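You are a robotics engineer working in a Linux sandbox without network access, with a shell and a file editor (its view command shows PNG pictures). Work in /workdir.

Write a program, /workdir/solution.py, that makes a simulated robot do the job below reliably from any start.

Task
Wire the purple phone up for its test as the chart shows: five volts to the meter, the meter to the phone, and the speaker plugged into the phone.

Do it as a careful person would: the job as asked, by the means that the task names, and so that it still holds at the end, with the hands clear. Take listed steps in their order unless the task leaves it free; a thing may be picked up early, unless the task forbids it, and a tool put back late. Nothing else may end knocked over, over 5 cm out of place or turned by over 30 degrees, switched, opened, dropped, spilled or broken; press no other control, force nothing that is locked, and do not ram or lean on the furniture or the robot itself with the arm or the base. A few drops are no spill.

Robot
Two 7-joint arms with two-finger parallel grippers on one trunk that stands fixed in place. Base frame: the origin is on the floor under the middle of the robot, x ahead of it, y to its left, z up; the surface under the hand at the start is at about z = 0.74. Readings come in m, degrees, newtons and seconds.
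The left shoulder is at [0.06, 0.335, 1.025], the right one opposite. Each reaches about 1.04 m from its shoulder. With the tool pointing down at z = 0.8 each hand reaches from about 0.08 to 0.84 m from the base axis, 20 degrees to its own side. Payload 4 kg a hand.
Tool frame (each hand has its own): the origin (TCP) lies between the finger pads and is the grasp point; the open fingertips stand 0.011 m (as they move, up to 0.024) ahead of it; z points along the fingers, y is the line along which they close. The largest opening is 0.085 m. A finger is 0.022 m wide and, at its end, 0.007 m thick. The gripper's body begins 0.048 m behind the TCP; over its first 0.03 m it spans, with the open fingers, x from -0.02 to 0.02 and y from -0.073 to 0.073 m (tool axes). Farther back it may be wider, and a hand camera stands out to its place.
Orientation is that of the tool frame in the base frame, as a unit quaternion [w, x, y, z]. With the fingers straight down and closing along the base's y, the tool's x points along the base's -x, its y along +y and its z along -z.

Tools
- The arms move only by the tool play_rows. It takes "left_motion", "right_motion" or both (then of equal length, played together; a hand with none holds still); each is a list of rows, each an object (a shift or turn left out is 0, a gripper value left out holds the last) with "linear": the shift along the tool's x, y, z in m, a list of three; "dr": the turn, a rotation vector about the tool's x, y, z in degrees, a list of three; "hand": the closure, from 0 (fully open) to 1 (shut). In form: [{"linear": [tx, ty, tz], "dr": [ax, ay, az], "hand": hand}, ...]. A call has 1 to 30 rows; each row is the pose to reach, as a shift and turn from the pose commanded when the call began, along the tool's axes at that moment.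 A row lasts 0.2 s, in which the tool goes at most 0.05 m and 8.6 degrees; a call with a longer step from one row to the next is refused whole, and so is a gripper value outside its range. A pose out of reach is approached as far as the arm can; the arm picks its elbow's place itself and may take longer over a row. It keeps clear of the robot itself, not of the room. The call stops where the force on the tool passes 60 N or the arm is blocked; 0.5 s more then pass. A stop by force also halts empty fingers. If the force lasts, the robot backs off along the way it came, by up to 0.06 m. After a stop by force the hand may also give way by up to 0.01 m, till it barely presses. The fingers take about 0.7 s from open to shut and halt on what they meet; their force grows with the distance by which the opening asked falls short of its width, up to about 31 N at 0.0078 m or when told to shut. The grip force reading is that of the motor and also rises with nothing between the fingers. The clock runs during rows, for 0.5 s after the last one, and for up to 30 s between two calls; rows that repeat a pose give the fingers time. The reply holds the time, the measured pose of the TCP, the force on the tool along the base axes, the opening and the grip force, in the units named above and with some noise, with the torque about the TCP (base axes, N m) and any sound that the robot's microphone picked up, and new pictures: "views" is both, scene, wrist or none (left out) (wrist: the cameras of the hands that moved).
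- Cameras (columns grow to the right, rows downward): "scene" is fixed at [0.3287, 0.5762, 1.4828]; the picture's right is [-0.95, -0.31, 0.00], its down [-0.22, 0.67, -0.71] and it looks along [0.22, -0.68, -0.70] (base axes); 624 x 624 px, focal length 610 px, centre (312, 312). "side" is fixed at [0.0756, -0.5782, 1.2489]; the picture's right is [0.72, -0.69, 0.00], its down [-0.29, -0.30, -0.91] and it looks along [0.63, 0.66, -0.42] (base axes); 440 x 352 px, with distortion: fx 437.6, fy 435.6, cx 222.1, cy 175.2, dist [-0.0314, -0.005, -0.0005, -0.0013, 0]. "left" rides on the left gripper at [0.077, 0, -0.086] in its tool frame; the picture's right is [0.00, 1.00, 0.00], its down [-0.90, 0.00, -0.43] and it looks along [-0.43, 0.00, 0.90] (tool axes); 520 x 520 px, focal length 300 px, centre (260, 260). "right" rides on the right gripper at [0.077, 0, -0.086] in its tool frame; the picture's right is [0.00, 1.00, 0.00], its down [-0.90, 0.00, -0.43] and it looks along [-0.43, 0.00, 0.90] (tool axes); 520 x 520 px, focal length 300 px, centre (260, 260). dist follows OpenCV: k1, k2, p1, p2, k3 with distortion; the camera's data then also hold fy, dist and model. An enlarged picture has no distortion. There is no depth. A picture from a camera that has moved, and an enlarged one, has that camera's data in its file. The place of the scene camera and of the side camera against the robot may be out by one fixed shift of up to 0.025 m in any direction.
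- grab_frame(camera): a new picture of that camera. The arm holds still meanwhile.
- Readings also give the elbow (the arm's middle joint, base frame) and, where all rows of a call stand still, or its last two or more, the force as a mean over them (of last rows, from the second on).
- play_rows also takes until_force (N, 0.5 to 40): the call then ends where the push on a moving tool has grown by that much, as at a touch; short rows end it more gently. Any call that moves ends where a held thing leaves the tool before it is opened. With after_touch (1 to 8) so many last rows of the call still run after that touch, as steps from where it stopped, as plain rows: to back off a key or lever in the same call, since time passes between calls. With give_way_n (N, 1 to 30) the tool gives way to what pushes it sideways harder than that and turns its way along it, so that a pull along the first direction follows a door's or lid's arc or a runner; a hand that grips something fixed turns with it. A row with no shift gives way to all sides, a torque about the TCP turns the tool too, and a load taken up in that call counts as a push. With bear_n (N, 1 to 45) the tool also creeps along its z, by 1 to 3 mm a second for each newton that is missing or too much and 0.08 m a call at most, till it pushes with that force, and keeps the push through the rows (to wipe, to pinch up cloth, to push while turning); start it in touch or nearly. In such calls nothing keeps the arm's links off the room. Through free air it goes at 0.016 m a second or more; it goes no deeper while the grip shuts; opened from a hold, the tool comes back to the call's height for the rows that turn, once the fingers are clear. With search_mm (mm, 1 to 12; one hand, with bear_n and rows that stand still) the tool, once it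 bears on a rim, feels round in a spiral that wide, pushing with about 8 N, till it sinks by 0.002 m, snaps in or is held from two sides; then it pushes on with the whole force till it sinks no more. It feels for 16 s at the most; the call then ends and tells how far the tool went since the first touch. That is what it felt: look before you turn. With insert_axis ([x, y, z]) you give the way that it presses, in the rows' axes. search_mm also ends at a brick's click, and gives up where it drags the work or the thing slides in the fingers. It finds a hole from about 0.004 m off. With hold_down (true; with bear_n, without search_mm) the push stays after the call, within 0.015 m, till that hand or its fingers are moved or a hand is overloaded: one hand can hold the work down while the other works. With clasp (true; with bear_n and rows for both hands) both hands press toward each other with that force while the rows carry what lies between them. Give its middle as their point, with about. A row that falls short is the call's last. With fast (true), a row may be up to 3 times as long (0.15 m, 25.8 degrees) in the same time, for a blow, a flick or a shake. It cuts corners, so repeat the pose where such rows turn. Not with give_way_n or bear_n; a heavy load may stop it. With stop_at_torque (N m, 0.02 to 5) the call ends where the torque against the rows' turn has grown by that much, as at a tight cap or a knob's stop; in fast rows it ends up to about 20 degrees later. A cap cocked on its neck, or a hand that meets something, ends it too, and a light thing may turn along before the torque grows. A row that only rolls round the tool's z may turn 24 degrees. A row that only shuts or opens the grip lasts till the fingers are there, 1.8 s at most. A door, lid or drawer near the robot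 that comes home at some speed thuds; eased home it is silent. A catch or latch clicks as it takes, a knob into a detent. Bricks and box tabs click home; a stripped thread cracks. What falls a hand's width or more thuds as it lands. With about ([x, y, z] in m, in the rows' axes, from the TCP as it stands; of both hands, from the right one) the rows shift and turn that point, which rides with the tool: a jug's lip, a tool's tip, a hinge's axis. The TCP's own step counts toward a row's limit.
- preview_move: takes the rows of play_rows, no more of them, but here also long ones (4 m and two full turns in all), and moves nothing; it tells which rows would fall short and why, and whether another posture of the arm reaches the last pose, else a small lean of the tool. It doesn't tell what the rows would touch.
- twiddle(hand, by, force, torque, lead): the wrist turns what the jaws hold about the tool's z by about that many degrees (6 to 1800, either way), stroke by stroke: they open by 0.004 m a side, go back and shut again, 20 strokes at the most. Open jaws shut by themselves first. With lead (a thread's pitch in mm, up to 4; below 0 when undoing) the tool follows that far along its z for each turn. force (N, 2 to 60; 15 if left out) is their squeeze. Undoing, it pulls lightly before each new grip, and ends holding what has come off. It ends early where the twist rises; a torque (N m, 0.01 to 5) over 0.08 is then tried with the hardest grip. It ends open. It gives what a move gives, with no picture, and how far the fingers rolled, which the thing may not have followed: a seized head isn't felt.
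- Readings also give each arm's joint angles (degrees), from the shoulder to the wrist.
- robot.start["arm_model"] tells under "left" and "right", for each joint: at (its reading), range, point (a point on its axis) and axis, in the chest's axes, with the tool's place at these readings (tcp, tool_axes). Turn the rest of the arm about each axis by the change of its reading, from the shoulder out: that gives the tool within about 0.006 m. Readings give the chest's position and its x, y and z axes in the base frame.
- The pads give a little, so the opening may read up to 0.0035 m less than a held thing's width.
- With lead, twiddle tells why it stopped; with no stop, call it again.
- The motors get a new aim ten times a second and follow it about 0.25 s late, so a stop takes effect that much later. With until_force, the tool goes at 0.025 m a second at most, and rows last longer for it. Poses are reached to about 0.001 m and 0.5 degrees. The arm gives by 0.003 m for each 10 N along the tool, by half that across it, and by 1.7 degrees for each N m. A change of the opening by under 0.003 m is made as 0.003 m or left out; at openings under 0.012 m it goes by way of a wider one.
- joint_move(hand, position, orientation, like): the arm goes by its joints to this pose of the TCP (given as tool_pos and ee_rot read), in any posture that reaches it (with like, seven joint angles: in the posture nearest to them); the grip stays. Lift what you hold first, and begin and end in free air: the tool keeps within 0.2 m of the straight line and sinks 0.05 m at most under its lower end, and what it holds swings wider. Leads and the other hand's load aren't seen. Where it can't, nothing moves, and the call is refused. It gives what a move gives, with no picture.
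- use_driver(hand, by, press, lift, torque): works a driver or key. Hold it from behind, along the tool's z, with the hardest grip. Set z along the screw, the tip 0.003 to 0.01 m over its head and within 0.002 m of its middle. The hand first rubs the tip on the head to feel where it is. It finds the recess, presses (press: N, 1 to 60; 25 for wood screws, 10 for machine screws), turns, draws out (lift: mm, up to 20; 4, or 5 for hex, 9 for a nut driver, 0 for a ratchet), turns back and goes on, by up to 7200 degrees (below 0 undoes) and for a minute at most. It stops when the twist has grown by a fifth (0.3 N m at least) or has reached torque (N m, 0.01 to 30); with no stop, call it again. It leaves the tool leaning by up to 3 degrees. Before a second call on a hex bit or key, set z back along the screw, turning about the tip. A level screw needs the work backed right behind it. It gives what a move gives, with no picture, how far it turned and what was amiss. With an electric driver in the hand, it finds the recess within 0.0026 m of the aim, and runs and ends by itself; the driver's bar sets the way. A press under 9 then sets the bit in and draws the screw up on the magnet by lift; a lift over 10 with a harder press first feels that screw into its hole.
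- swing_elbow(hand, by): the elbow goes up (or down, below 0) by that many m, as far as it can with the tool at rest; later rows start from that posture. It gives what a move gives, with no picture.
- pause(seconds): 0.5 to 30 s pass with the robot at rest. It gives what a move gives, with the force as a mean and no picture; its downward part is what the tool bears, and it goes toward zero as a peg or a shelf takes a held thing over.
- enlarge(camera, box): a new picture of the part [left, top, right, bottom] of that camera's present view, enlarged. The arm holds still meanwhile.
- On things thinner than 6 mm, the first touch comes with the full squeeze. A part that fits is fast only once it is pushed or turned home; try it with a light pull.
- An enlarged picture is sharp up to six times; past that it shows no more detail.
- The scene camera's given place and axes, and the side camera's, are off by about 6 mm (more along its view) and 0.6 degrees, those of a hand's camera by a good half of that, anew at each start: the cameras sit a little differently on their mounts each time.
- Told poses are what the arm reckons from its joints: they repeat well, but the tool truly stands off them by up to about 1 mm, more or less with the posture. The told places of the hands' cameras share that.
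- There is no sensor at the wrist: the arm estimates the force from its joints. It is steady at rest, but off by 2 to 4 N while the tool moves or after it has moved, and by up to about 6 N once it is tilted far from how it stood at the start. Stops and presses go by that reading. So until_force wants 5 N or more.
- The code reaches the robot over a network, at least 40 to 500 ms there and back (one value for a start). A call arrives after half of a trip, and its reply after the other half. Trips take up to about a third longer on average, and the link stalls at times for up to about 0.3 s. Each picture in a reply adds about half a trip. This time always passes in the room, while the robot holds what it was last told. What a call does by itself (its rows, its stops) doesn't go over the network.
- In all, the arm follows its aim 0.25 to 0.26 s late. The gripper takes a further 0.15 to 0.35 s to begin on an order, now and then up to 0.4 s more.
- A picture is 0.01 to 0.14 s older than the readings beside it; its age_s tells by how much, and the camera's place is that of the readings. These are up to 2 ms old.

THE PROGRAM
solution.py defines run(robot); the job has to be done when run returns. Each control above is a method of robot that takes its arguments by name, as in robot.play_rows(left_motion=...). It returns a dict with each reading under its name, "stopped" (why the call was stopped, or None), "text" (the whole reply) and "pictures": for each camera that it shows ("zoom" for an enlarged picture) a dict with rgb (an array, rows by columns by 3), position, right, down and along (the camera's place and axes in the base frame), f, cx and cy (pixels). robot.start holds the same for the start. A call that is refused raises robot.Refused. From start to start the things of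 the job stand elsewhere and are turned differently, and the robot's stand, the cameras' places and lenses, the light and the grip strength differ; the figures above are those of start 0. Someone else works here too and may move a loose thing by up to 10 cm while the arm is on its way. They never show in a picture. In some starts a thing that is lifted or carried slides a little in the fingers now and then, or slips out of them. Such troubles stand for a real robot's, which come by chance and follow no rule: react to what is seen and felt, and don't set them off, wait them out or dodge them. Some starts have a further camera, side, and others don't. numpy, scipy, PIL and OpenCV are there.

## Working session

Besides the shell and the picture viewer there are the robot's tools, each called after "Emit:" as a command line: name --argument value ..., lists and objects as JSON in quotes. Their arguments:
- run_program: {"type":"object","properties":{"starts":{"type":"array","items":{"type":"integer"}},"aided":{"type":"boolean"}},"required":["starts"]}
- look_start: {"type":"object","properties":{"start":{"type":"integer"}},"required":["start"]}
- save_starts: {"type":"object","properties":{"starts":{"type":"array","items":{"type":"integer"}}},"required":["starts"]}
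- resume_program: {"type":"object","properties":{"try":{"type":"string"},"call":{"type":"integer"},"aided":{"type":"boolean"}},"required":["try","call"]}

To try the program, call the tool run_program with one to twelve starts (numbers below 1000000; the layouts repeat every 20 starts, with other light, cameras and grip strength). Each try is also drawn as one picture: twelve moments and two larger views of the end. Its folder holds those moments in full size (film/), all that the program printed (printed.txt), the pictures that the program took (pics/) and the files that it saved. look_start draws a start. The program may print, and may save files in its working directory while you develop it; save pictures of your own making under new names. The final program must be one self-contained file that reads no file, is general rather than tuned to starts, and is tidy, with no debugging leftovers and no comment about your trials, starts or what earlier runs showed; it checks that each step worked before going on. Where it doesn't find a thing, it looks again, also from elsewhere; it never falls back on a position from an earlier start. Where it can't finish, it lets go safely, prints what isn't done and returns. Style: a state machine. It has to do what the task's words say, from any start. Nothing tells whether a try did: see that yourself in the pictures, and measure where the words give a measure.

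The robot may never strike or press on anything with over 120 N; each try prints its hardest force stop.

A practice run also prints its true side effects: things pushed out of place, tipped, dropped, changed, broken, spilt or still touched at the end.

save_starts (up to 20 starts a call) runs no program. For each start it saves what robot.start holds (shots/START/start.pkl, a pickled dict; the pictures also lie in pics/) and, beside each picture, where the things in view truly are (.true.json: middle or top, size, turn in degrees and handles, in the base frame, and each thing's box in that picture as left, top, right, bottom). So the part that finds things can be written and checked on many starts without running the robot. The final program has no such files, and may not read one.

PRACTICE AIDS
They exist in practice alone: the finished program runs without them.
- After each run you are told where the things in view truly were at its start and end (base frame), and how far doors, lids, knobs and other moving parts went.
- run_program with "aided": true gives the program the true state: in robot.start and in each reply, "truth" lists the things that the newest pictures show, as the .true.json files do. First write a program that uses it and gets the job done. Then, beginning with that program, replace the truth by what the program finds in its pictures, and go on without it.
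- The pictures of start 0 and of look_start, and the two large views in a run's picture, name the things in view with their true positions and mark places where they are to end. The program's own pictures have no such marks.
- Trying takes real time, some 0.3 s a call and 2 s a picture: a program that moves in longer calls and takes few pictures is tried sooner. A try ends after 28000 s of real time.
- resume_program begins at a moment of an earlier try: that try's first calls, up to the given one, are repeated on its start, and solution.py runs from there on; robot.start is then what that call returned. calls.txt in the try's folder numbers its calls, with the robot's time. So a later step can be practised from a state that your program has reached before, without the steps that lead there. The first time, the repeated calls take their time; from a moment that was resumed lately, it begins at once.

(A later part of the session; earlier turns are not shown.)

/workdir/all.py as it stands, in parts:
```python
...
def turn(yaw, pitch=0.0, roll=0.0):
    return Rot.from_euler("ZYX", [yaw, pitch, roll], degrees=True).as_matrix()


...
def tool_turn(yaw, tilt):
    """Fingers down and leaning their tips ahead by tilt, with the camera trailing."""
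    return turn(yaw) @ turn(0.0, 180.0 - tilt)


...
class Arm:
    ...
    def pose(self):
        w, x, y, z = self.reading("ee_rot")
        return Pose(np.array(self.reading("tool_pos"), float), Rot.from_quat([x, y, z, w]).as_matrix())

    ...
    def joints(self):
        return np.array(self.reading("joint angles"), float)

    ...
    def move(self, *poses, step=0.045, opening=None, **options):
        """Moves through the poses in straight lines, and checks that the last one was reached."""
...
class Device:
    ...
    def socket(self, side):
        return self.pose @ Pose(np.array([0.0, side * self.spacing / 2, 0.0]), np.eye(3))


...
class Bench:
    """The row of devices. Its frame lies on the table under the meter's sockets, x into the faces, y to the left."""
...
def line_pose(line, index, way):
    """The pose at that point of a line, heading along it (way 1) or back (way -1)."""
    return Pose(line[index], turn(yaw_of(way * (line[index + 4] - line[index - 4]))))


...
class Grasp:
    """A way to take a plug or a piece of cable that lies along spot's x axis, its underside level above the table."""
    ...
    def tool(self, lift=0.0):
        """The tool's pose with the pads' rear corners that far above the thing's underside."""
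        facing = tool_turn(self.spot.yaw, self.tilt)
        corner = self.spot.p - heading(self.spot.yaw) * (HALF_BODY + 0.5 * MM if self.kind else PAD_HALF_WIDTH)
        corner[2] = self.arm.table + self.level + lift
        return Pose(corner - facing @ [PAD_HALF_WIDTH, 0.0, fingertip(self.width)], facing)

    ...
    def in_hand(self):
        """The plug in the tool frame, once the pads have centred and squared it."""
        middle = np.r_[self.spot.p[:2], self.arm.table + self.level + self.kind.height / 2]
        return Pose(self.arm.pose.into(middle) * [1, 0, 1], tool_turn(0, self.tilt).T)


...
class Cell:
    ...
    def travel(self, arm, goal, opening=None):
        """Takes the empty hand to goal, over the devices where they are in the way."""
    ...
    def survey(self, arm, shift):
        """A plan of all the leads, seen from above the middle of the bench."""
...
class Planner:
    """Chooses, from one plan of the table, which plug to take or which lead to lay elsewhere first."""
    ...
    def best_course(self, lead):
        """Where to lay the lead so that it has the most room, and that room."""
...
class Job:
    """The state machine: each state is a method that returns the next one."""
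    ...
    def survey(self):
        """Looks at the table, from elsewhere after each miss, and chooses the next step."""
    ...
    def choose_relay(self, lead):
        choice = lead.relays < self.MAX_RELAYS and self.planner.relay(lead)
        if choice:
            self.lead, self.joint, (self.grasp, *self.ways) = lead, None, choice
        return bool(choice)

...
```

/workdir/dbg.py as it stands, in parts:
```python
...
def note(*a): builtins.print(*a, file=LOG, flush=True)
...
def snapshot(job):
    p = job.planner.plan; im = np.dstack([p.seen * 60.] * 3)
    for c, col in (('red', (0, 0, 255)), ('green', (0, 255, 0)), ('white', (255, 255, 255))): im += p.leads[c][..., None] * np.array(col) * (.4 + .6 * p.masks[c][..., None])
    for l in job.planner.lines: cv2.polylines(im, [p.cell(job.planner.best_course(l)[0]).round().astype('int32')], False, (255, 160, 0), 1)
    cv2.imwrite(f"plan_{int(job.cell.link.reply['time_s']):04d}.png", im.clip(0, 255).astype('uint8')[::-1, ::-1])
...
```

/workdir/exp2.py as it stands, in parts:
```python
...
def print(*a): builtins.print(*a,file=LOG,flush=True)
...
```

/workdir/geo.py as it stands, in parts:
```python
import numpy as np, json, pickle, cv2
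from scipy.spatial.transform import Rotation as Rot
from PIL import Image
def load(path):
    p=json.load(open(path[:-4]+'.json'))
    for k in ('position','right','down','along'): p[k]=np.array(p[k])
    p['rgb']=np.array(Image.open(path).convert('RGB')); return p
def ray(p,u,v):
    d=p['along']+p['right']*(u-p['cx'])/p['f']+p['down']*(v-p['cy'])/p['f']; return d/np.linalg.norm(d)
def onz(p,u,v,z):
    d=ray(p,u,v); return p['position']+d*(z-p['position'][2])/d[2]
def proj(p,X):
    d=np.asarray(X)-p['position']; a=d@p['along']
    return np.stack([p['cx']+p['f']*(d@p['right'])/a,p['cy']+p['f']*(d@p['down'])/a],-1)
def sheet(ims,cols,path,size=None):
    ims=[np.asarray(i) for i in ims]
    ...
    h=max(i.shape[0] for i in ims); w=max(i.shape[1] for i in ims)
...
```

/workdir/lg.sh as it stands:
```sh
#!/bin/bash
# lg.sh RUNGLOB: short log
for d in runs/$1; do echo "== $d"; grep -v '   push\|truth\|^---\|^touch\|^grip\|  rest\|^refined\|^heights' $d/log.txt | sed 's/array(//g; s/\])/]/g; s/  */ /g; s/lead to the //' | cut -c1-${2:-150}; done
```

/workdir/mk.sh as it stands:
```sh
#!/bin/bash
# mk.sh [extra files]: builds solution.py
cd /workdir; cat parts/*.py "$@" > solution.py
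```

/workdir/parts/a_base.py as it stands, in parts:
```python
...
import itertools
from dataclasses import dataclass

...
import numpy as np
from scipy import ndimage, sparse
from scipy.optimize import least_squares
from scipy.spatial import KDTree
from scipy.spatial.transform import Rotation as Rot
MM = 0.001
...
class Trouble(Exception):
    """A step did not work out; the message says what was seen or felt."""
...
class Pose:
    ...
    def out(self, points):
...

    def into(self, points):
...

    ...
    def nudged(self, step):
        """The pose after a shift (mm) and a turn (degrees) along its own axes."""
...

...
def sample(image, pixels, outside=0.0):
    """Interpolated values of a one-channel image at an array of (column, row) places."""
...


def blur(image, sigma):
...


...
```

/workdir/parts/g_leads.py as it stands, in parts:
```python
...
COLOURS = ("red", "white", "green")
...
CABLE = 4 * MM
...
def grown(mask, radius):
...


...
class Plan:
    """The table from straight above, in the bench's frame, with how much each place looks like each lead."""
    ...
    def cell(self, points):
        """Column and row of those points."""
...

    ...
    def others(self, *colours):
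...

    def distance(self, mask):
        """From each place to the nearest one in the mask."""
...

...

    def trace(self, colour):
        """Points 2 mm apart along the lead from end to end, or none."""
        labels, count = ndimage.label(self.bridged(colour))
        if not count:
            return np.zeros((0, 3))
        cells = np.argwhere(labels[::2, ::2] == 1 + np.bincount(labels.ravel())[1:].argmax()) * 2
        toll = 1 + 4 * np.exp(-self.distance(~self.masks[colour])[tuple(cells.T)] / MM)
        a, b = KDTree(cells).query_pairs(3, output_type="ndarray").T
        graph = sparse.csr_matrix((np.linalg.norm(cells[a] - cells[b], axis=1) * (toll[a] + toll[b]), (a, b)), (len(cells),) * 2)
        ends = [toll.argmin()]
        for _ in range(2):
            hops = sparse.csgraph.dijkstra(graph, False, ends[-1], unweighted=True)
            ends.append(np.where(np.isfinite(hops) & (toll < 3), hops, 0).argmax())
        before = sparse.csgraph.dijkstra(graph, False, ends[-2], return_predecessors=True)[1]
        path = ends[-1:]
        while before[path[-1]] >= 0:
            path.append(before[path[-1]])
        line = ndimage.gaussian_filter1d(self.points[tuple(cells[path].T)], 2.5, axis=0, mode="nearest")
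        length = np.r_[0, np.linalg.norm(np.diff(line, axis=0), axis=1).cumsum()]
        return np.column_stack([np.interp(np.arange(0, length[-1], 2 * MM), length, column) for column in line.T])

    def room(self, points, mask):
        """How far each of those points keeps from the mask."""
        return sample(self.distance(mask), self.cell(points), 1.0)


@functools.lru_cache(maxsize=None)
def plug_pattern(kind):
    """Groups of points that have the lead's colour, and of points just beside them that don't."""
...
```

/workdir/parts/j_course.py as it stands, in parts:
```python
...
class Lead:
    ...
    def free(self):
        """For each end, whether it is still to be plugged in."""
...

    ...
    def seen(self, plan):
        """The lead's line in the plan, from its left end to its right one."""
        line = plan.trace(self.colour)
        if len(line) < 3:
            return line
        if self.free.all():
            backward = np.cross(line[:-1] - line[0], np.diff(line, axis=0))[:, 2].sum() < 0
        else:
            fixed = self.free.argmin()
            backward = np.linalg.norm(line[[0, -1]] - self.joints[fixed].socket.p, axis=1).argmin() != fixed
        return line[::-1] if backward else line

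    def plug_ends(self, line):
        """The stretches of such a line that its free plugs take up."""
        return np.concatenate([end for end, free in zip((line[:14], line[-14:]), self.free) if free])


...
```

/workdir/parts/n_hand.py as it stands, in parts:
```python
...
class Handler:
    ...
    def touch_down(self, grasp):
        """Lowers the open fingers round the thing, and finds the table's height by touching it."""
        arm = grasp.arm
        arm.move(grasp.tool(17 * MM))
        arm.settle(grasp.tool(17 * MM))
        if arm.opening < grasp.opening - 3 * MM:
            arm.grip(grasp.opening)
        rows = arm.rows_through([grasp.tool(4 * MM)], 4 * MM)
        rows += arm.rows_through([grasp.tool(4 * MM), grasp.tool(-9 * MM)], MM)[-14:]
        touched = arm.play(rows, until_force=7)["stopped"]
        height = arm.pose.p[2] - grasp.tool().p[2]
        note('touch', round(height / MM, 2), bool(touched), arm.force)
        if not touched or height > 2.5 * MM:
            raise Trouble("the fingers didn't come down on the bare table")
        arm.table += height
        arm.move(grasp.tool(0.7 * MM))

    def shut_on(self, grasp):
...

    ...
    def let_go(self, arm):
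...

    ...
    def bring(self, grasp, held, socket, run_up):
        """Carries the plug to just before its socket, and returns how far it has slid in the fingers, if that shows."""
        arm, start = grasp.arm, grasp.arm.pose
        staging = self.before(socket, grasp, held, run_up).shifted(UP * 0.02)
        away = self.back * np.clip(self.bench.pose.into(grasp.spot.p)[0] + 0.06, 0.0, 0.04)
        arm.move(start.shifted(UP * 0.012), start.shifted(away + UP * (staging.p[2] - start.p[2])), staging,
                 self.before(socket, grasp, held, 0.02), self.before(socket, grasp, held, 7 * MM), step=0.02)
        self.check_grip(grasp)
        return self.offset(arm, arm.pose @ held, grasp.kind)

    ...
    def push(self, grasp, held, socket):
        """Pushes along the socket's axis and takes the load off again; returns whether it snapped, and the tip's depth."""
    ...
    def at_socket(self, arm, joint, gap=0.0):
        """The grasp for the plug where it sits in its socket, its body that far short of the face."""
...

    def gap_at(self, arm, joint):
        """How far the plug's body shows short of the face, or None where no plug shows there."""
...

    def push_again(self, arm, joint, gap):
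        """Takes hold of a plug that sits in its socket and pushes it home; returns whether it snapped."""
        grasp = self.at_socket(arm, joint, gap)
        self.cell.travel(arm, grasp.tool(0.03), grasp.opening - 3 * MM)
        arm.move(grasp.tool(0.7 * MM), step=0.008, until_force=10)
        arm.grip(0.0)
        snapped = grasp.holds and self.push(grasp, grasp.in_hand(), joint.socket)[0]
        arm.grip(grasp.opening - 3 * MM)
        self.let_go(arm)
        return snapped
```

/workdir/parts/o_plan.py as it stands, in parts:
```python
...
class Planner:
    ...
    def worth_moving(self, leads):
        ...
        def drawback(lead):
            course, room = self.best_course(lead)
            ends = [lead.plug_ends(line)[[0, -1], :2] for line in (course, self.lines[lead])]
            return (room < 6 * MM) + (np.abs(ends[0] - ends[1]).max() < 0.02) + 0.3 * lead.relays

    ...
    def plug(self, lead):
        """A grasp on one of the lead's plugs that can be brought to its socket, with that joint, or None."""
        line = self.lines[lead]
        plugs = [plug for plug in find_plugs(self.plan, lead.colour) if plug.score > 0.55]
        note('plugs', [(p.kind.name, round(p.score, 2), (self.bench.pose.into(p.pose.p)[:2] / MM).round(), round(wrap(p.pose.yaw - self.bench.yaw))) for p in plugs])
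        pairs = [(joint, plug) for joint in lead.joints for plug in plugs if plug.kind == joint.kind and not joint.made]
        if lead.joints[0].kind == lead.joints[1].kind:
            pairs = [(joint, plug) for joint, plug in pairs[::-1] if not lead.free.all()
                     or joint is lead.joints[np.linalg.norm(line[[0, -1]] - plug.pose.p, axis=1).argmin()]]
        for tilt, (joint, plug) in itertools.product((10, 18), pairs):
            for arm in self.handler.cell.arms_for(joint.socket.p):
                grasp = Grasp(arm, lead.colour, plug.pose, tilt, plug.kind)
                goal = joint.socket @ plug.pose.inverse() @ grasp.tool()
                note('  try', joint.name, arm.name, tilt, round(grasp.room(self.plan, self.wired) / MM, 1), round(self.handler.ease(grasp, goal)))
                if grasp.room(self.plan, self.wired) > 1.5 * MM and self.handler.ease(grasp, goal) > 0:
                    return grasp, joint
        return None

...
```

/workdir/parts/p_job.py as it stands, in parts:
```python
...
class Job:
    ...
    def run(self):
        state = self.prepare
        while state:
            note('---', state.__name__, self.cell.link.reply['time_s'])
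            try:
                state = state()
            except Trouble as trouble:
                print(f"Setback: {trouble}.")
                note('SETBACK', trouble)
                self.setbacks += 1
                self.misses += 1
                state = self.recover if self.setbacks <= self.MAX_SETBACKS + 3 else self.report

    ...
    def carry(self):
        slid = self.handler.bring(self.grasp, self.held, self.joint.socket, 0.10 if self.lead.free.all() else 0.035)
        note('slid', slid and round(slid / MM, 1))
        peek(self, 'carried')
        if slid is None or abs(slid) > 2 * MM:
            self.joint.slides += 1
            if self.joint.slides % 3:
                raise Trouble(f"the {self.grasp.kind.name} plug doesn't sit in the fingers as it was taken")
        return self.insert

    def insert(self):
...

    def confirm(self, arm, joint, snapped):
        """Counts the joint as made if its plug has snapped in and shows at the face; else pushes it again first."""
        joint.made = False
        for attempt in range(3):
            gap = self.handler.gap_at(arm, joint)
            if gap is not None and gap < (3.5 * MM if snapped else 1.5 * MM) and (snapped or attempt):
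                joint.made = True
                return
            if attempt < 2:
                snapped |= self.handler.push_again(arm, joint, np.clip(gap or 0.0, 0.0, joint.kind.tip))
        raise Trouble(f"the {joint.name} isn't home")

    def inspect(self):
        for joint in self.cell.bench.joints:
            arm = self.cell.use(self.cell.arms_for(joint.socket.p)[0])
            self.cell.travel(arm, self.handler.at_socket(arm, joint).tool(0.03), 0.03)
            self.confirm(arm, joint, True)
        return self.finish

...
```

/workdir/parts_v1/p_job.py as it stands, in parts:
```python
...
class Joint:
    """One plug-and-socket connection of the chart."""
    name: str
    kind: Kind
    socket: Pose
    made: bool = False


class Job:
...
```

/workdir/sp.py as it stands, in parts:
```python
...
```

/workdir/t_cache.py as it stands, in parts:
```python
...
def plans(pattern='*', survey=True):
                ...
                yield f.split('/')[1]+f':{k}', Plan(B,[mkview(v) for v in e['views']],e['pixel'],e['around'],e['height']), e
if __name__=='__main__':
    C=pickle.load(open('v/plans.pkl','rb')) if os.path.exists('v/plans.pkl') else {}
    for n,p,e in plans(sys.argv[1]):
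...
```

```bash
cd /workdir && cp -r parts parts_v2 && python3 - <<'E'
import re
s=open('parts/g_leads.py').read()
a=s.index('    def trace(self, colour):'); b=s.index('    def room(self, points, mask):')
s=s[:a]+'''    def trace(self, colour):
        """Points 2 mm apart along the lead, followed both ways from many places and straight on at crossings."""
        depth, bridged = self.distance(~self.masks[colour]), self.bridged(colour)
        ridge = blur(np.sqrt(2 * depth / CABLE), 1.0) + 0.2 * bridged
        seeds = np.argwhere(np.abs(depth - 0.45 * CABLE) < 0.1 * CABLE)[:, ::-1].astype(float)
        if len(seeds) < 20:
            return np.zeros((0, 3))

        def along(places, angles, steps):
            ways = np.stack([np.cos(angles), np.sin(angles)], -1) * 2 * MM / self.pixel
            return places[:, None, None] + ways[:, :, None] * np.array(steps)[:, None]

        seeds, angles = seeds[::len(seeds) // 16], np.radians(np.arange(0, 180, 6))
        angles = angles[sample(ridge, along(seeds, angles[None], range(-4, 5))).mean(-1).argmax(1)]
        path, angles, swerves = [np.r_[seeds, seeds]], np.r_[angles, angles + np.pi], np.radians(np.arange(-36, 37, 4))
        for _ in range(170):
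            scores = sample(ridge, along(path[-1], angles[:, None] + swerves, range(1, 6))).mean(-1) - 0.5 * swerves ** 2
            angles = angles + swerves[scores.argmax(1)].clip(-0.3, 0.3)
            path.append(along(path[-1], angles[:, None], [1])[:, 0, 0])
        path = np.stack(path, 1)
        on_lead = np.minimum.accumulate(sample(bridged * 1.0, path) > 0.3, axis=1) & (sample(depth, path) > 0.5 * MM)
        halves = [half[:np.flatnonzero(on).max() + 1] for half, on in zip(path, on_lead)]
        lines = [np.r_[back[:0:-1], forth] for back, forth in zip(halves, halves[len(seeds):])]
        line = max(lines, key=lambda line: grown_length(line))
        flat = self.low + ndimage.gaussian_filter1d(line[:, ::-1], 1.5, axis=0, mode="nearest") * self.pixel
        return self.bench.pose.out(np.column_stack([flat, np.full(len(flat), self.height)]))

'''.replace('''        line = max(lines, key=lambda line: grown_length(line))
''','''        line = max(lines, key=lambda line: len(line) - 2 * (np.triu(cdist(line, line) < 3 * MM / self.pixel, 6).any(0)).sum())
''')+s[b:]
open('parts/g_leads.py','w').write(s)
s=open('parts/a_base.py').read()
s=s.replace('from scipy import ndimage, sparse','from scipy import ndimage').replace('from scipy.spatial import KDTree','from scipy.spatial.distance import cdist')
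open('parts/a_base.py','w').write(s)
E
cat > t_trace.py <<'E'
from dd import *
import time
C=pickle.load(open('v/plans.pkl','rb')); ims=[]; dl=[]
def plan_of(e):
    p=Plan.__new__(Plan); B=Bench.__new__(Bench); B.pose=Pose(*e['bench'][:2]); B.devices=e['bench'][2]; B.joints=[]
    p.bench=B; p.pixel=.7*MM; p.height=4.5*MM; p.low=np.array([Plan.FRONT,Plan.RIGHT])
    p.masks={c:np.unpackbits(m)[:np.prod(e['shape'])].reshape(e['shape'])>0 for c,m in e['masks'].items()}; return p
if __name__=='__main__':
  t=time.time()
  for n,e in C.items():
    p=plan_of(e)
    for c in COLOURS:
        new,old=p.trace(c),e['old'][c]
        d=cdist(new,old) if len(new) and len(old) else np.ones((1,1))
        h=max(d.min(0).max(),d.min(1).max())/MM; dl.append((len(new)-len(old),np.median(d.min(1))/MM))
        if h>11 or abs(len(new)-len(old))>9:
            print(n,c,len(old),len(new),round(h))
            im=np.dstack([p.masks[c]*110+p.others(c)*45]*3).astype('uint8')
            for l,col in ((old,(255,120,0)),(new,(0,255,255))):
                if len(l): cv2.polylines(im,[p.cell(l).round().astype('int32')],False,col,1,cv2.LINE_AA)
            r=np.argwhere(p.masks[c]); m=np.clip((r.min(0)+r.max(0))//2-190,0,np.array(im.shape[:2])-380) if len(r) else (0,0)
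            im=np.ascontiguousarray(im[m[0]:m[0]+380,m[1]:m[1]+380][::-1,::-1]); cv2.putText(im,n[4:]+c,(3,16),0,.5,(0,255,255),1); ims.append(im)
  print((time.time()-t)/len(C)/3, np.percentile(dl,[5,50,95],axis=0))
  if ims:
    ims=ims[:16]; ims+=[ims[0]*0]*(-len(ims)%4); cv2.imwrite('v/a.png',np.vstack([np.hstack(ims[k:k+4]) for k in range(0,len(ims),4)]))
E
python3 t_trace.py
```

```text
016_start61:0 white 168 171 11
016_start62:0 white 164 167 12
016_start62:4 white 166 186 8
016_start62:6 white 166 185 8
016_start68:12 white 167 185 8
016_start68:18 white 167 184 8
018_start61:0 white 165 176 8
019_start76:6 white 167 183 6
019_start79:20 white 70 149 54
0.034429237483039735 [[1.     0.3323]
 [2.     0.6915]
 [3.85   0.9352]]
```

View /workdir/v/a.png

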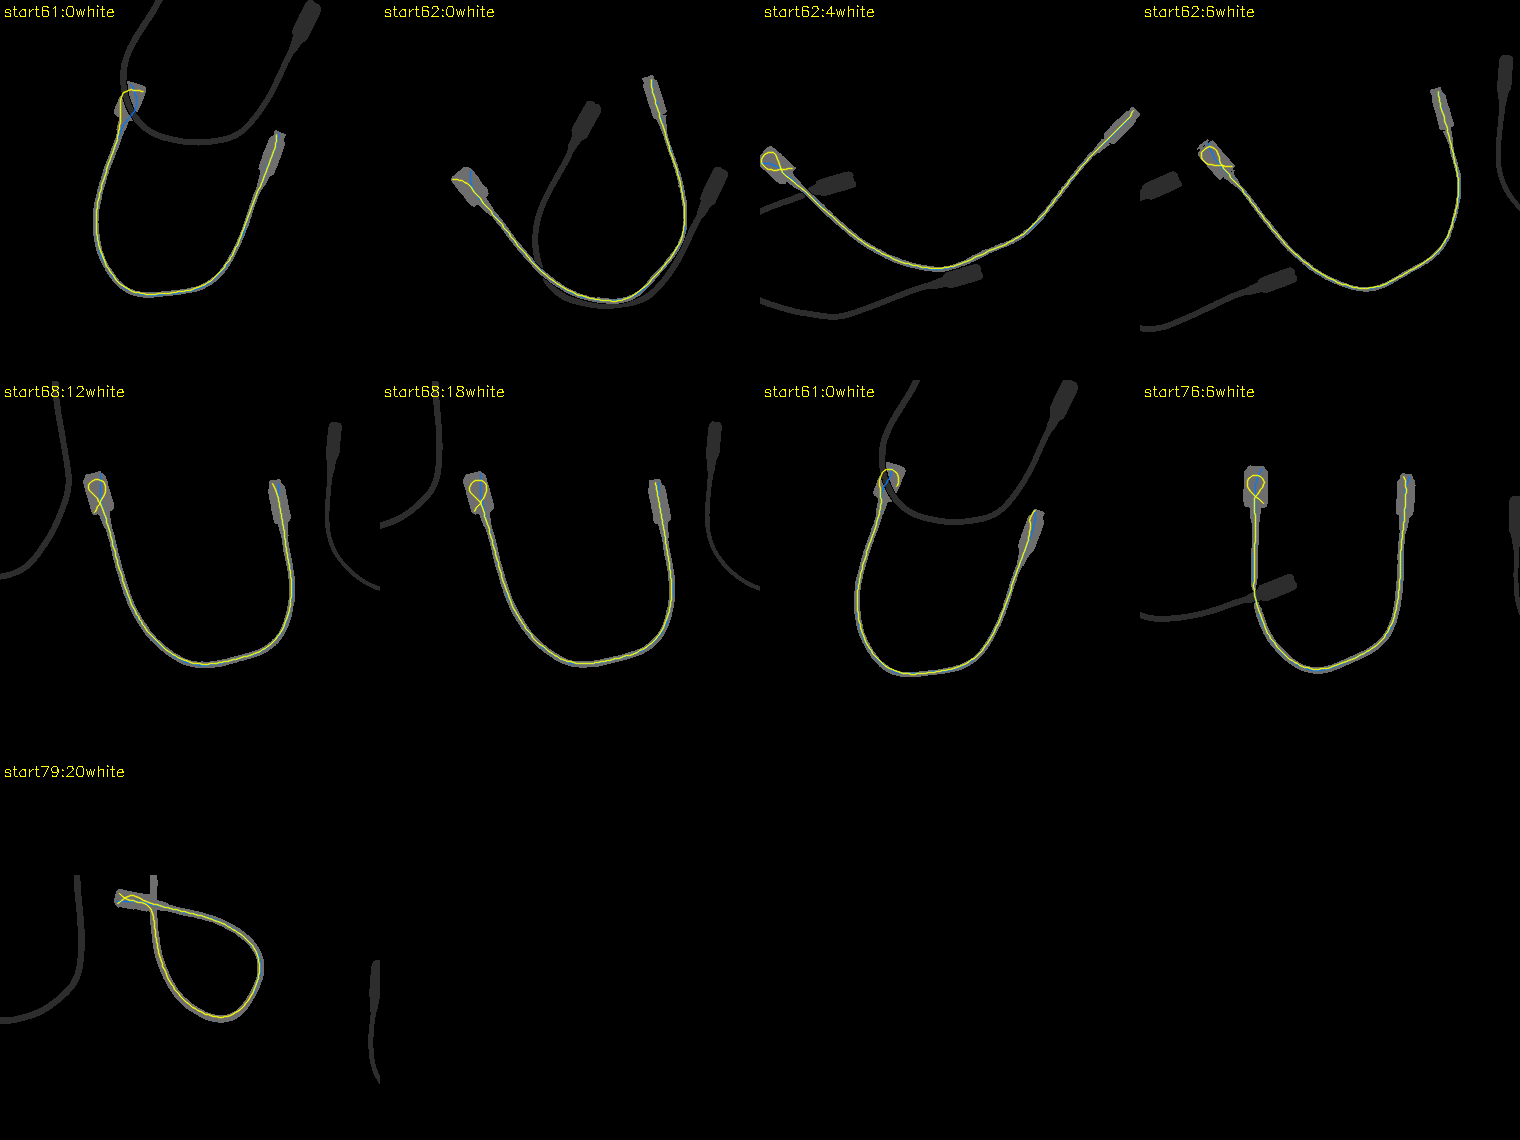

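```bash
cd /workdir && python3 - <<'E'
s=open('parts/g_leads.py').read()
s=s.replace("ridge = blur(np.sqrt(2 * depth / CABLE), 1.0) + 0.2 * bridged","ridge = blur(np.minimum(2 * depth / CABLE, 1.0) ** 0.5, 1.0) + 0.2 * bridged")
s=s.replace("""            angles = angles + swerves[scores.argmax(1)].clip(-0.3, 0.3)
""","""            supple = np.where(sample(stiff, path[-1]) > 0.5, 0.04, 0.3)
            angles = angles + swerves[scores.argmax(1)].clip(-supple, supple)
""")
s=s.replace("""        seeds = np.argwhere(np.abs(depth""","""        stiff = grown(depth > 3.6 * MM, 4 * MM / self.pixel) * 1.0
        seeds = np.argwhere(np.abs(depth""")
open('parts/g_leads.py','w').write(s)
E
python3 t_trace.py
```

```text
016_start61:2 white 165 168 12
016_start61:8 white 166 168 12
016_start62:2 white 166 168 11
019_start79:20 white 70 146 55
0.03517179214765155 [[1.     0.3519]
 [2.     0.6964]
 [3.     0.9387]]
```

View /workdir/v/a.png

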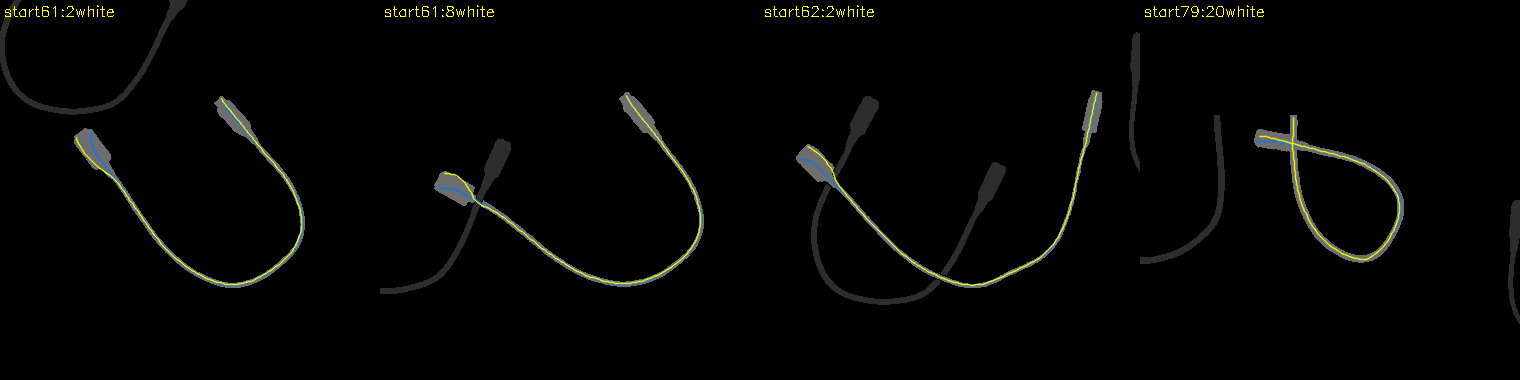

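```bash
cd /workdir && cat > st.py <<'E'
import glob,re,sys,collections,numpy as np
rows=collections.defaultdict(list)
for d in sorted(glob.glob('runs/'+sys.argv[1]+'/log.txt')):
    grip=0; F=[]; out=[]; snap=False; rest=None
    for l in open(d):
        if l.startswith('grip'): grip=float(l.split()[2])
        elif l.startswith('   push'): w=l.split(); F.append(float(w[2])); snap|=w[-1]=='True'
        elif l.startswith('   rest'): rest=float(l.split('[')[1].split()[0]); out.append([max(F),snap,rest]); F=[]; snap=False
        elif l.startswith('   gap') and out:
            k=l.split()[1]; print(f"{k[0]}:"+'/'.join(f"{f:.0f}{'' if s else '!'}({r:+.0f})" for f,s,r in out)+f" g{grip:.0f} gap{l.split()[2]}",end='  '); rows[k].append(out[-1][0]); out=[]
    print(d.split('/')[1])
for k,v in rows.items(): print(k,np.percentile(v,[0,50,90,100]))
E
python3 st.py '01[89]*'
```

```text
b:18(-0) g27 gap0.8  b:20(-0) g27 gap0.8  w:11(-2) g27 gap0.2  n:11(-0) g26 gap0.2  j:16(+0) g28 gap0.2  018_start61
b:18(-1) g25 gap1.0  b:30(+0) g25 gap1.2  w:13(+0) g24 gap1.0  n:24(+0) g25 gap1.0  j:17(-0) g25 gap0.8  018_start62
b:21(-0) g36 gap1.2  b:19(-1) g36 gap2.0  w:11(-1) g36 gap0.6  n:12(+0) g35 gap0.4  j:20(+0) g36 gap0.6  018_start63
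b:19(-0) g32 gap0.6  b:14(+0) g33 gap0.2  w:12(+1) g33 gap0.8  n:18(+1) g32 gap-0.0  j:10(+1) g33 gap-0.4  018_start64
b:13(-1) g37 gap1.0  b:9(-1) g36 gap1.4  w:12(-0) g36 gap0.8  n:14(-2) g37 gap0.8  j:17(+0) g37 gap0.6  018_start66
b:16(-0) g43 gap2.2  b:21(-1) g43 gap1.6  w:13(-0) g43 gap1.2  n:12(+0) g43 gap1.0  j:14(+0) g43 gap1.4  018_start69
b:10(-0) g37 gap1.4  b:16(+1) g37 gap1.2  w:15(-1) g37 gap0.6  n:20(-0) g37 gap0.4  j:18(+0) g37 gap0.6  019_start70
b:18(-0) g36 gap1.6  b:11(-1) g36 gap1.4  w:18(-0) g37 gap1.0  n:16(+0) g37 gap1.6  j:20(-1) g37 gap1.6  019_start71
b:24(-1) g42 gap2.0  b:17(-1) g43 gap1.4  w:16(-0) g43 gap1.6  n:10(-0) g43 gap1.4  j:9(-1) g43 gap1.2  019_start72
b:13(+1) g30 gap0.6  b:12(-0) g30 gap0.4  w:10(-1) g30 gap-0.2  n:14(-1) g30 gap0.4  j:12(-0) g30 gap0.8  019_start73
b:17(+0) g33 gap0.4  b:11(+0) g32 gap-0.2  w:13(+0) g33 gap0.2  n:14(+0) g33 gap0.6  j:18(-0) g33 gap1.2  019_start74
b:14(-1) g39 gap1.0  b:12(+1) g39 gap0.2  w:17(+1) g39 gap0.4  n:16(+1) g39 gap0.4  j:20(+1) g39 gap0.8  019_start75
b:9(-0) g31 gap0.4  b:19(-0) g31 gap0.8  w:7(-1) g31 gap0.6  n:15(-0) g31 gap0.6  j:14(-0) g31 gap1.2  019_start76
b:22(-0) g29 gap0.6  b:16(-0) g29 gap-0.0  w:18(-2) g30 gap0.2  n:10(-1) g30 gap-0.0  j:16(+0) g29 gap0.4  019_start77
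b:11(-0) g34 gap0.6  b:15(+0) g34 gap0.6  w:17(-0) g34 gap0.6  n:13(+0) g34 gap0.6  j:15(-1) g33 gap0.8  019_start78
b:18(+0) g41 gap0.2  b:13(-0) g41 gap-0.0  w:10(-0) g41 gap0.6  n:15(+1) g41 gap-0.0  j:8(+0) g41 gap0.6  019_start79
barrel [ 8.6  15.7  20.88 30.3 ]
wide [ 7.4 12.8 17.7 18.4]
narrow [ 9.9  14.35 18.9  24.3 ]
jack [ 8.5  15.8  19.85 19.9 ]
```

```bash
cd /workdir && python3 - <<'E'
def sub(f,a,b):
    s=open('parts/'+f).read(); assert s.count(a)==1,(f,a,s.count(a)); open('parts/'+f,'w').write(s.replace(a,b))
# trace
s=open('parts/g_leads.py').read()
a=s.index('    def trace(self, colour):'); b=s.index('    def room(self, points, mask):')
s=s[:a]+'''    def thick(self, colour):
        """Where that lead is too thick for a cable: at its plugs."""
        return grown(self.distance(~self.masks[colour]) > 3.6 * MM, 4 * MM / self.pixel)

    def trace(self, colour):
        """Points 2 mm apart along the lead, followed both ways from many places and straight on at crossings."""
        depth, bridged, thick = self.distance(~self.masks[colour]), self.bridged(colour), self.thick(colour)
        ridge = blur(np.minimum(2 * depth / CABLE, 1.0) ** 0.5, 1.0) + 0.2 * bridged
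        seeds = np.argwhere((depth > 0.35 * CABLE) & ~grown(thick, 8 * MM / self.pixel))[:, ::-1].astype(float)
        if len(seeds) < 20:
            return np.zeros((0, 3))

        def ahead(places, angles, steps):
            ways = np.stack([np.cos(angles), np.sin(angles)], -1) * 2 * MM / self.pixel
            return places[:, None, None] + ways[:, :, None] * np.array(steps)[:, None]

        def fresh_length(line):
            return len(line) - 2 * np.triu(cdist(line, line) < 3 * MM / self.pixel, 6).any(0).sum()

        seeds, angles = seeds[::len(seeds) // 16], np.radians(np.arange(0, 180, 6))
        angles = angles[sample(ridge, ahead(seeds, angles[None], range(-4, 5))).mean(-1).argmax(1)]
        path, angles, swerves = [np.r_[seeds, seeds]], np.r_[angles, angles + np.pi], np.radians(np.arange(-36, 37, 4))
        for _ in range(170):
            scores = sample(ridge, ahead(path[-1], angles[:, None] + swerves, range(1, 6))).mean(-1) - 0.5 * swerves ** 2
            supple = np.where(sample(thick * 1.0, path[-1]) > 0.5, 0.04, 0.3)
            angles = angles + swerves[scores.argmax(1)].clip(-supple, supple)
            path.append(ahead(path[-1], angles[:, None], [1])[:, 0, 0])
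        path = np.stack(path, 1)
        on_lead = np.minimum.accumulate(sample(bridged * 1.0, path) > 0.3, axis=1) & (sample(depth, path) > 0.5 * MM)
        halves = [half[:np.flatnonzero(on).max() + 1] for half, on in zip(path, on_lead)]
        line = max((np.r_[back[:0:-1], forth] for back, forth in zip(halves, halves[len(seeds):])), key=fresh_length)
        flat = self.low + ndimage.gaussian_filter1d(line[:, ::-1], 1.5, axis=0, mode="nearest") * self.pixel
        return self.bench.pose.out(np.column_stack([flat, np.full(len(flat), self.height)]))

'''+s[b:]
open('parts/g_leads.py','w').write(s)

sub('j_course.py','''        if len(line) < 3:
            return line
''','''        if len(line) < 14:
            return line
''')
sub('j_course.py','''            fixed = self.free.argmin()
            backward = np.linalg.norm(line[[0, -1]] - self.joints[fixed].socket.p, axis=1).argmin() != fixed
''','''            fixed = self.free.argmin()
            has_plug = plan.room(line[[5, -6]], plan.thick(self.colour)) < 2 * MM
            backward = (np.linalg.norm(line[[0, -1]] - self.joints[fixed].socket.p, axis=1) + 0.1 * has_plug).argmin() != fixed
''')
sub('j_course.py','''    made: bool = False
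    slides: int = 0
''','''    made: bool = False
    doubts: int = 0
''')

# planner
sub('o_plan.py','''        pairs = [(joint, plug) for joint in lead.joints for plug in plugs if plug.kind == joint.kind and not joint.made]
        if lead.joints[0].kind == lead.joints[1].kind:
            pairs = [(joint, plug) for joint, plug in pairs[::-1] if not lead.free.all()
                     or joint is lead.joints[np.linalg.norm(line[[0, -1]] - plug.pose.p, axis=1).argmin()]]
''','''        pairs = [(joint, plug) for joint in lead.joints for plug in plugs if plug.kind == joint.kind and not joint.made]
        if lead.free.all() and len(line):
            ends = line[[0, -1]]
            if lead.joints[0].kind == lead.joints[1].kind:
                pairs = [(joint, plug) for joint, plug in pairs[::-1]
                         if joint is lead.joints[np.linalg.norm(ends - plug.pose.p, axis=1).argmin()]]
            pairs.sort(key=lambda pair: -min(lead.leeway(pair[0], ends), 0.04))
''')
sub('j_course.py','''    def plug_ends(self, line):''','''    def leeway(self, joint, ends):
        """How far the lead's other end keeps to its own side of that joint's socket, so that the lead won't cross itself."""
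        left, right = self.bench.pose.into(ends)[:, 1]
        return self.ys[0] - right if joint is self.joints[0] else left - self.ys[1]

    def plug_ends(self, line):''')
sub('o_plan.py','''            ends = [lead.plug_ends(line)[[0, -1], :2] for line in (course, self.lines[lead])]''','''            ends = [lead.plug_ends(line)[[0, -1], :2] for line in (course, self.lines[lead])]''')
sub('o_plan.py','''if self.plan.room(places''','''if self.plan.room(places''') if False else None

# handler
s=open('parts/n_hand.py').read()
a=s.index('    def push_again(')
s=s[:a]+'''    def take_at_socket(self, arm, joint, gap):
        """Takes hold of a plug that sits in its socket."""
        grasp = self.at_socket(arm, joint, gap)
        self.cell.travel(arm, grasp.tool(0.03), grasp.opening - 3 * MM)
        arm.move(grasp.tool(0.7 * MM), step=0.008, until_force=10)
        self.shut_on(grasp)
        return grasp
'''
open('parts/n_hand.py','w').write(s)
sub('n_hand.py','''        arm = grasp.arm
        if arm.pose.p[2] > grasp.tool(15 * MM).p[2]:''','''        arm, grasp = grasp.arm, replace(grasp, level=0.0)
        if arm.pose.p[2] > grasp.tool(15 * MM).p[2]:''')
sub('a_base.py','from dataclasses import dataclass','from dataclasses import dataclass, replace')
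sub('n_hand.py','''and returns how far it has slid in the fingers, if that shows."""''','''and returns how far ahead of held it shows there, or None."""''')

# job
sub('p_job.py','''        if slid is None or abs(slid) > 2 * MM:
            self.joint.slides += 1
            if self.joint.slides % 3:
                raise Trouble(f"the {self.grasp.kind.name} plug doesn't sit in the fingers as it was taken")
        return self.insert
''','''        if slid is not None and slid < 5 * MM:
            self.held = self.held.nudged([0.7 * slid / MM, 0, 0, 0, 0, 0])
            return self.insert
        self.joint.doubts += 1
        if self.joint.doubts % 2:
            raise Trouble(f"the {self.grasp.kind.name} plug doesn't sit in the fingers as it was taken")
        return self.insert
''')
s=open('parts/p_job.py').read()
a=s.index('    def confirm('); b=s.index('    def inspect(')
s=s[:a]+'''    def confirm(self, arm, joint, snapped):
        """Counts the joint as made if its plug has snapped in and shows at the face; else pushes it again first."""
        self.joint, joint.made = joint, False
        for attempt in range(3):
            gap = self.handler.gap_at(arm, joint)
            if gap is not None and gap < (3.5 * MM if snapped else 1.5 * MM) and (snapped or attempt):
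                break
            grasp = self.handler.take_at_socket(arm, joint, np.clip(gap or 0.0, 0.0, joint.kind.tip))
            snapped |= self.handler.push(grasp, grasp.in_hand(), joint.socket)[0]
            if attempt == 2 and not snapped:
                raise Trouble(f"the {joint.name} doesn't go home")
            self.handler.let_go(arm)
        joint.made = True

'''+s[b:]
s=s.replace('''            except Trouble as trouble:''','''            except (Trouble, ArithmeticError, LookupError, ValueError, cv2.error) as trouble:''')
open('parts/p_job.py','w').write(s)
E
python3 t_trace.py; sed -n '/def in_the_way/,/def relay/p' parts/o_plan.py
```

```text
019_start79:20 white 70 146 55
0.07156852076924036 [[1.     0.3261]
 [1.     0.689 ]
 [2.     0.947 ]]
    def in_the_way(self, lead):
        """The leads to lay elsewhere before this one is wired, the likeliest first."""
        for later in self.leads[self.leads.index(lead) + 1:]:
            if not lead.free.all() or len(self.lines[later]) < 50 or lead.relays + later.relays >= 5:
                continue
            under, over = self.covered(lead, later), self.covered(later, lead)
            blocked = lead.outside_loop(later.plug_ends(self.lines[later])).min() < 0.016
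            note('way', lead.colour, later.colour, round(under / MM, 1), round(over / MM, 1), blocked)
            if blocked or under > max(over, 1.5 * MM):
                return self.worth_moving([lead, later] if over > max(under, 1.5 * MM) else [later, lead])
        return []

    def relay(self, lead):
```

```bash
cd /workdir && cat > exp6.py <<'E'

_survey = Job.survey
def survey_flip(self):
    if getattr(self, 'flipped', False): 
        r = _survey(self)
        note('truthplugs', [(t['name'], t['yaw'], t['tilt']) for t in self.cell.link.reply.get('truth') or [] if 'white plug' in t['name']])
        return r
    self.flipped = True
    self.leads = [self.leads[1], self.leads[0], self.leads[2]]
    lead = self.leads[0]
    self.planner = P = Planner(self.handler, self.leads, self.cell.survey(self.cell.left, 0)); snapshot(self)
    line, course = P.lines[lead], P.best_course(lead)[0]
    g = Grasp(self.cell.left, 'white', line_pose(line, len(line) // 2, 1), 0)
    laying = P.laying(lead, Grasp(self.cell.left, 'white', line_pose(course, len(course) // 2, -1), 0), course, len(course) // 2)
    lifting = P.lifting(lead, g, len(line) // 2, laying[0].p[2])
    lifting.append(Pose(lifting[-1].p, tool_turn(0, 0)))
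    self.lead, self.joint, self.grasp, self.ways = lead, None, g, (lifting, laying)
    return self.relay
Job.survey = survey_flip
Job.MAX_SETBACKS = 1
E
./mk.sh dbg.py exp6.py; python3 -c "import solution"
```

```text
(no output)
```

Emit:
run_program --starts '[74]' --aided true

```text
start 74: the program ran to its end; ended at 344 s after 243 calls; force stops 0; side effects: none; picture: runs/020_start74/film.png
truly, at the start (base frame, m): red lead middle [0.325, 0.261, 0.742]; red barrel plug middle [0.406, 0.305, 0.745], turned -94.0 degrees; red barrel plug middle [0.398, 0.205, 0.745], turned -94.0 degrees; white lead middle [0.364, 0.058, 0.742]; wide white plug middle [0.434, 0.123, 0.744], turned -80.0 degrees; narrow white plug middle [0.451, 0.02, 0.744], turned -80.0 degrees; green lead middle [0.473, -0.128, 0.743]; green jack plug middle [0.485, -0.07, 0.745], turned -82.0 degrees; yellow foam pad middle [0.457, -0.316, 0.744], turned -74.0 degrees; silver pressure plate middle [0.617, -0.277, 0.745], turned -76.0 degrees
truly, at the end (base frame, m): red lead middle [0.429, 0.192, 0.772]; red barrel plug middle [0.493, 0.255, 0.782], turned -76.0 degrees; red barrel plug middle [0.515, 0.166, 0.781], turned -76.0 degrees; white lead middle [0.467, 0.043, 0.769]; wide white plug middle [0.527, 0.119, 0.782], turned 104.0 degrees; narrow white plug middle [0.551, 0.013, 0.783], turned -76.0 degrees; green lead middle [0.499, -0.086, 0.757]; green jack plug middle [0.562, -0.015, 0.782], turned -77.0 degrees; yellow foam pad middle [0.457, -0.316, 0.744], turned -74.0 degrees; green rubber bed middle [0.479, -0.408, 0.744], turned -78.0 degrees; screen press middle [0.595, -0.503, 0.775], turned -76.0 degrees; silver pressure plate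 middle [0.617, -0.277, 0.745], turned -76.0 degrees; gold phone body middle [0.64, -0.369, 0.744], turned -75.0 degrees
All five plugs are home.
```

```bash
cd /workdir && ./lg.sh '020*' 140 | grep -v ' try '; python3 st.py '020*' | head -1; python3 sp.py '020*' 4 400
```

```text
== runs/020_start74
way white red 0.0 0.0 False
way white green 0.0 0.0 False
plugs [('wide', 0.94, [ -98., -124.], 6), ('narrow', 0.91, [-110., -20.], 0)]
slid -0.2
 gap wide 0.6
plugs [('narrow', 0.9, [-35., -5.], -53)]
relay white 120 149 right 20 12 [-56. 23.] [-163. -120.] -38 -18
plugs [('narrow', 0.84, [-142., -146.], -52)]
slid -0.8
 gap narrow 1.0
way red green 0.0 0.0 False
plugs [('barrel', 0.84, [-117., 90.], -17), ('barrel', 0.73, [-86., 186.], -13)]
slid -0.6
 gap barrel 1.0
plugs [('barrel', 0.84, [-86., 169.], 43)]
slid 0.2
 gap barrel 0.8
plugs [('jack', 0.84, [ -99., -199.], -7)]
slid -1.0
 gap jack 0.6
 gap barrel 0.8
 gap barrel 1.0
 gap wide 0.8
 gap narrow 1.0
 gap jack 0.2
w:16(+1) g33 gap0.6  n:39(+4) g32 gap1.0  b:17(-0) g33 gap1.0  b:9(-0) g33 gap0.8  j:17(-1) g33 gap0.6  020_start74
7
```

View /workdir/v/b.png

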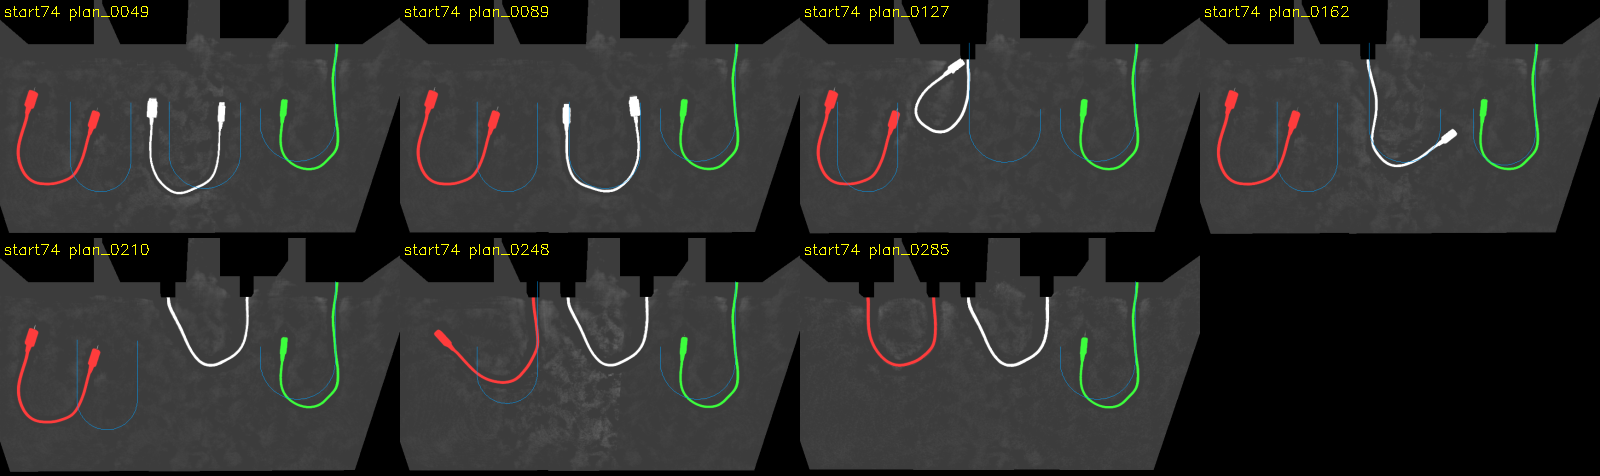

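```bash
cd /workdir && grep -n -B6 -A16 'slid -0.8' runs/020_start74/log.txt | cut -c1-150; grep -h -A14 '^slid' runs/018_start62/log.txt | grep -B8 -A3 'push.* \(2[4-9]\|30\)\.' | cut -c1-100
```

```text
51---- pick 162.2
52-refined [-2.   0.5  0. ] -3
53-touch -0.35 True [ 0.1 -1.  -0.3]
54-grip 0.012 32.3
55-   truth taken [ 0.8 -0.3  4.1] 0 75
56---- carry 178.1
57:slid -0.8
58-   truth carried [-0.3 -0.3  3.9] -1 74
59---- insert 181.8
60-   push 3 1.4 [-0.4  0.2  1.2] False
61-   push 6 5.4 [1.  0.1 1.3] False
62-   push 9 9.7 [1.4 0.3 1.5] False
63-   push 12 14.1 [ 2.1 -0.   1.4] False
64-   push 15 18.7 [ 2.1 -0.   1.4] False
65-   push 18 25.0 [ 2.1 -0.1  1.4] False
66-   push 21 30.6 [ 2.2 -0.   1.3] False
67-   push 24 36.6 [ 2.4 -0.1  1.1] False
68-   push 27 37.7 [ 2.6 -0.   1.1] False
69-   push 30 39.2 [ 2.5 -0.   0.8] False
70-   push 33 36.4 [ 9.9 -0.5 -0.7] True
71-   rest [ 3.8 -0.6 -0.3] [-3.2 -1.6  2.4]
72-   truth pressed [-3.9  0.2  1.2] 0 88
73-   truth released [-0.  -0.4  0.9] 0 88
slid 0.2
   truth carried [-0.4 -0.2  1. ] 0 90
--- insert 155.2
   push 3 -0.1 [ 0.3 -0.7 -1.8] False
   push 6 3.1 [ 1.7 -0.4 -1.8] False
   push 9 8.1 [ 2.3 -0.4 -2. ] False
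   push 12 12.2 [ 2.3 -0.3 -2. ] False
   push 15 19.2 [ 2.4 -0.4 -2. ] False
   push 18 25.3 [ 2.3 -0.4 -2. ] False
   push 21 30.3 [ 2.5 -0.4 -2.3] False
   push 24 22.1 [10.6 -0.3 -2. ] True
   rest [ 0.5 -0.2 -1.8] [-1.8  0.4 -3. ]
   truth pressed [-1.2  0.3  1.3] 0 91
--
   truth carried [0.4 0.1 1. ] 1 90
--- insert 227.6
   push 3 1.6 [-1.2  0.2 -0.7] False
   push 6 6.1 [ 0.4  0.6 -0.8] False
   push 9 10.8 [ 0.8  0.4 -0.8] False
   push 12 14.0 [ 1.5  0.2 -0.8] False
   push 15 18.5 [ 2.   0.2 -0.8] False
   push 18 23.6 [ 2.6  0.1 -1.2] False
   push 21 24.3 [ 6.4  0.2 -1.2] True
   rest [ 0.4  0.3 -1.1] [-3.4  0.1  2. ]
   truth pressed [-0.7 -0.5  0.5] 0 89
   truth released [-0.3 -0.3 -0.4] 0 89
```

```bash
cd /workdir && cat > exp7.py <<'E'

_survey = Job.survey
def survey_scramble(self):
    if not hasattr(self, 'todo'):
        self.rng = np.random.default_rng(int(np.asarray(self.cell.link.robot.start['pictures']['left']['rgb']).sum()))
        self.todo = list(self.rng.permutation(3))
    while self.todo:
        lead, rng = self.leads[self.todo.pop()], self.rng
        if lead.colour == 'green' and rng.random() < 0.4: continue
        self.planner = P = Planner(self.handler, self.leads, self.cell.survey(self.cell.left, 0))
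        B = self.cell.bench
        if lead.free.all():
            c = B.pose.into(lead.course(0.0, 0.0)); c[:, 1] -= lead.ys.mean(); c[:, 0] += 0.05
            y = rng.uniform(-0.03, 0.13) if lead.colour == 'red' else rng.uniform(-0.14, 0.07)
            c = B.pose.out(c @ turn(rng.uniform(-35, 35)).T + [rng.uniform(-0.19, -0.085), y, 0])
        else:
            c = lead.course(rng.uniform(0.08, 0.16), rng.uniform(0.0, 0.06))
        P.best_course = lambda lead: (c, 1.0)
        if self.choose_relay(lead):
            lead.relays -= 1
            return self.relay
    if not hasattr(self, 'scrambled'):
        self.scrambled = True; self.setbacks = self.misses = 0; note('SCRAMBLED', self.cell.link.reply['time_s']); print('scrambled at', round(self.cell.link.reply['time_s']))
    return _survey(self)
Job.survey = survey_scramble
def peek(*a): pass
Job.MAX_SETBACKS = 12
E
./mk.sh dbg.py exp7.py; python3 -c "import solution"
```

```text
(no output)
```

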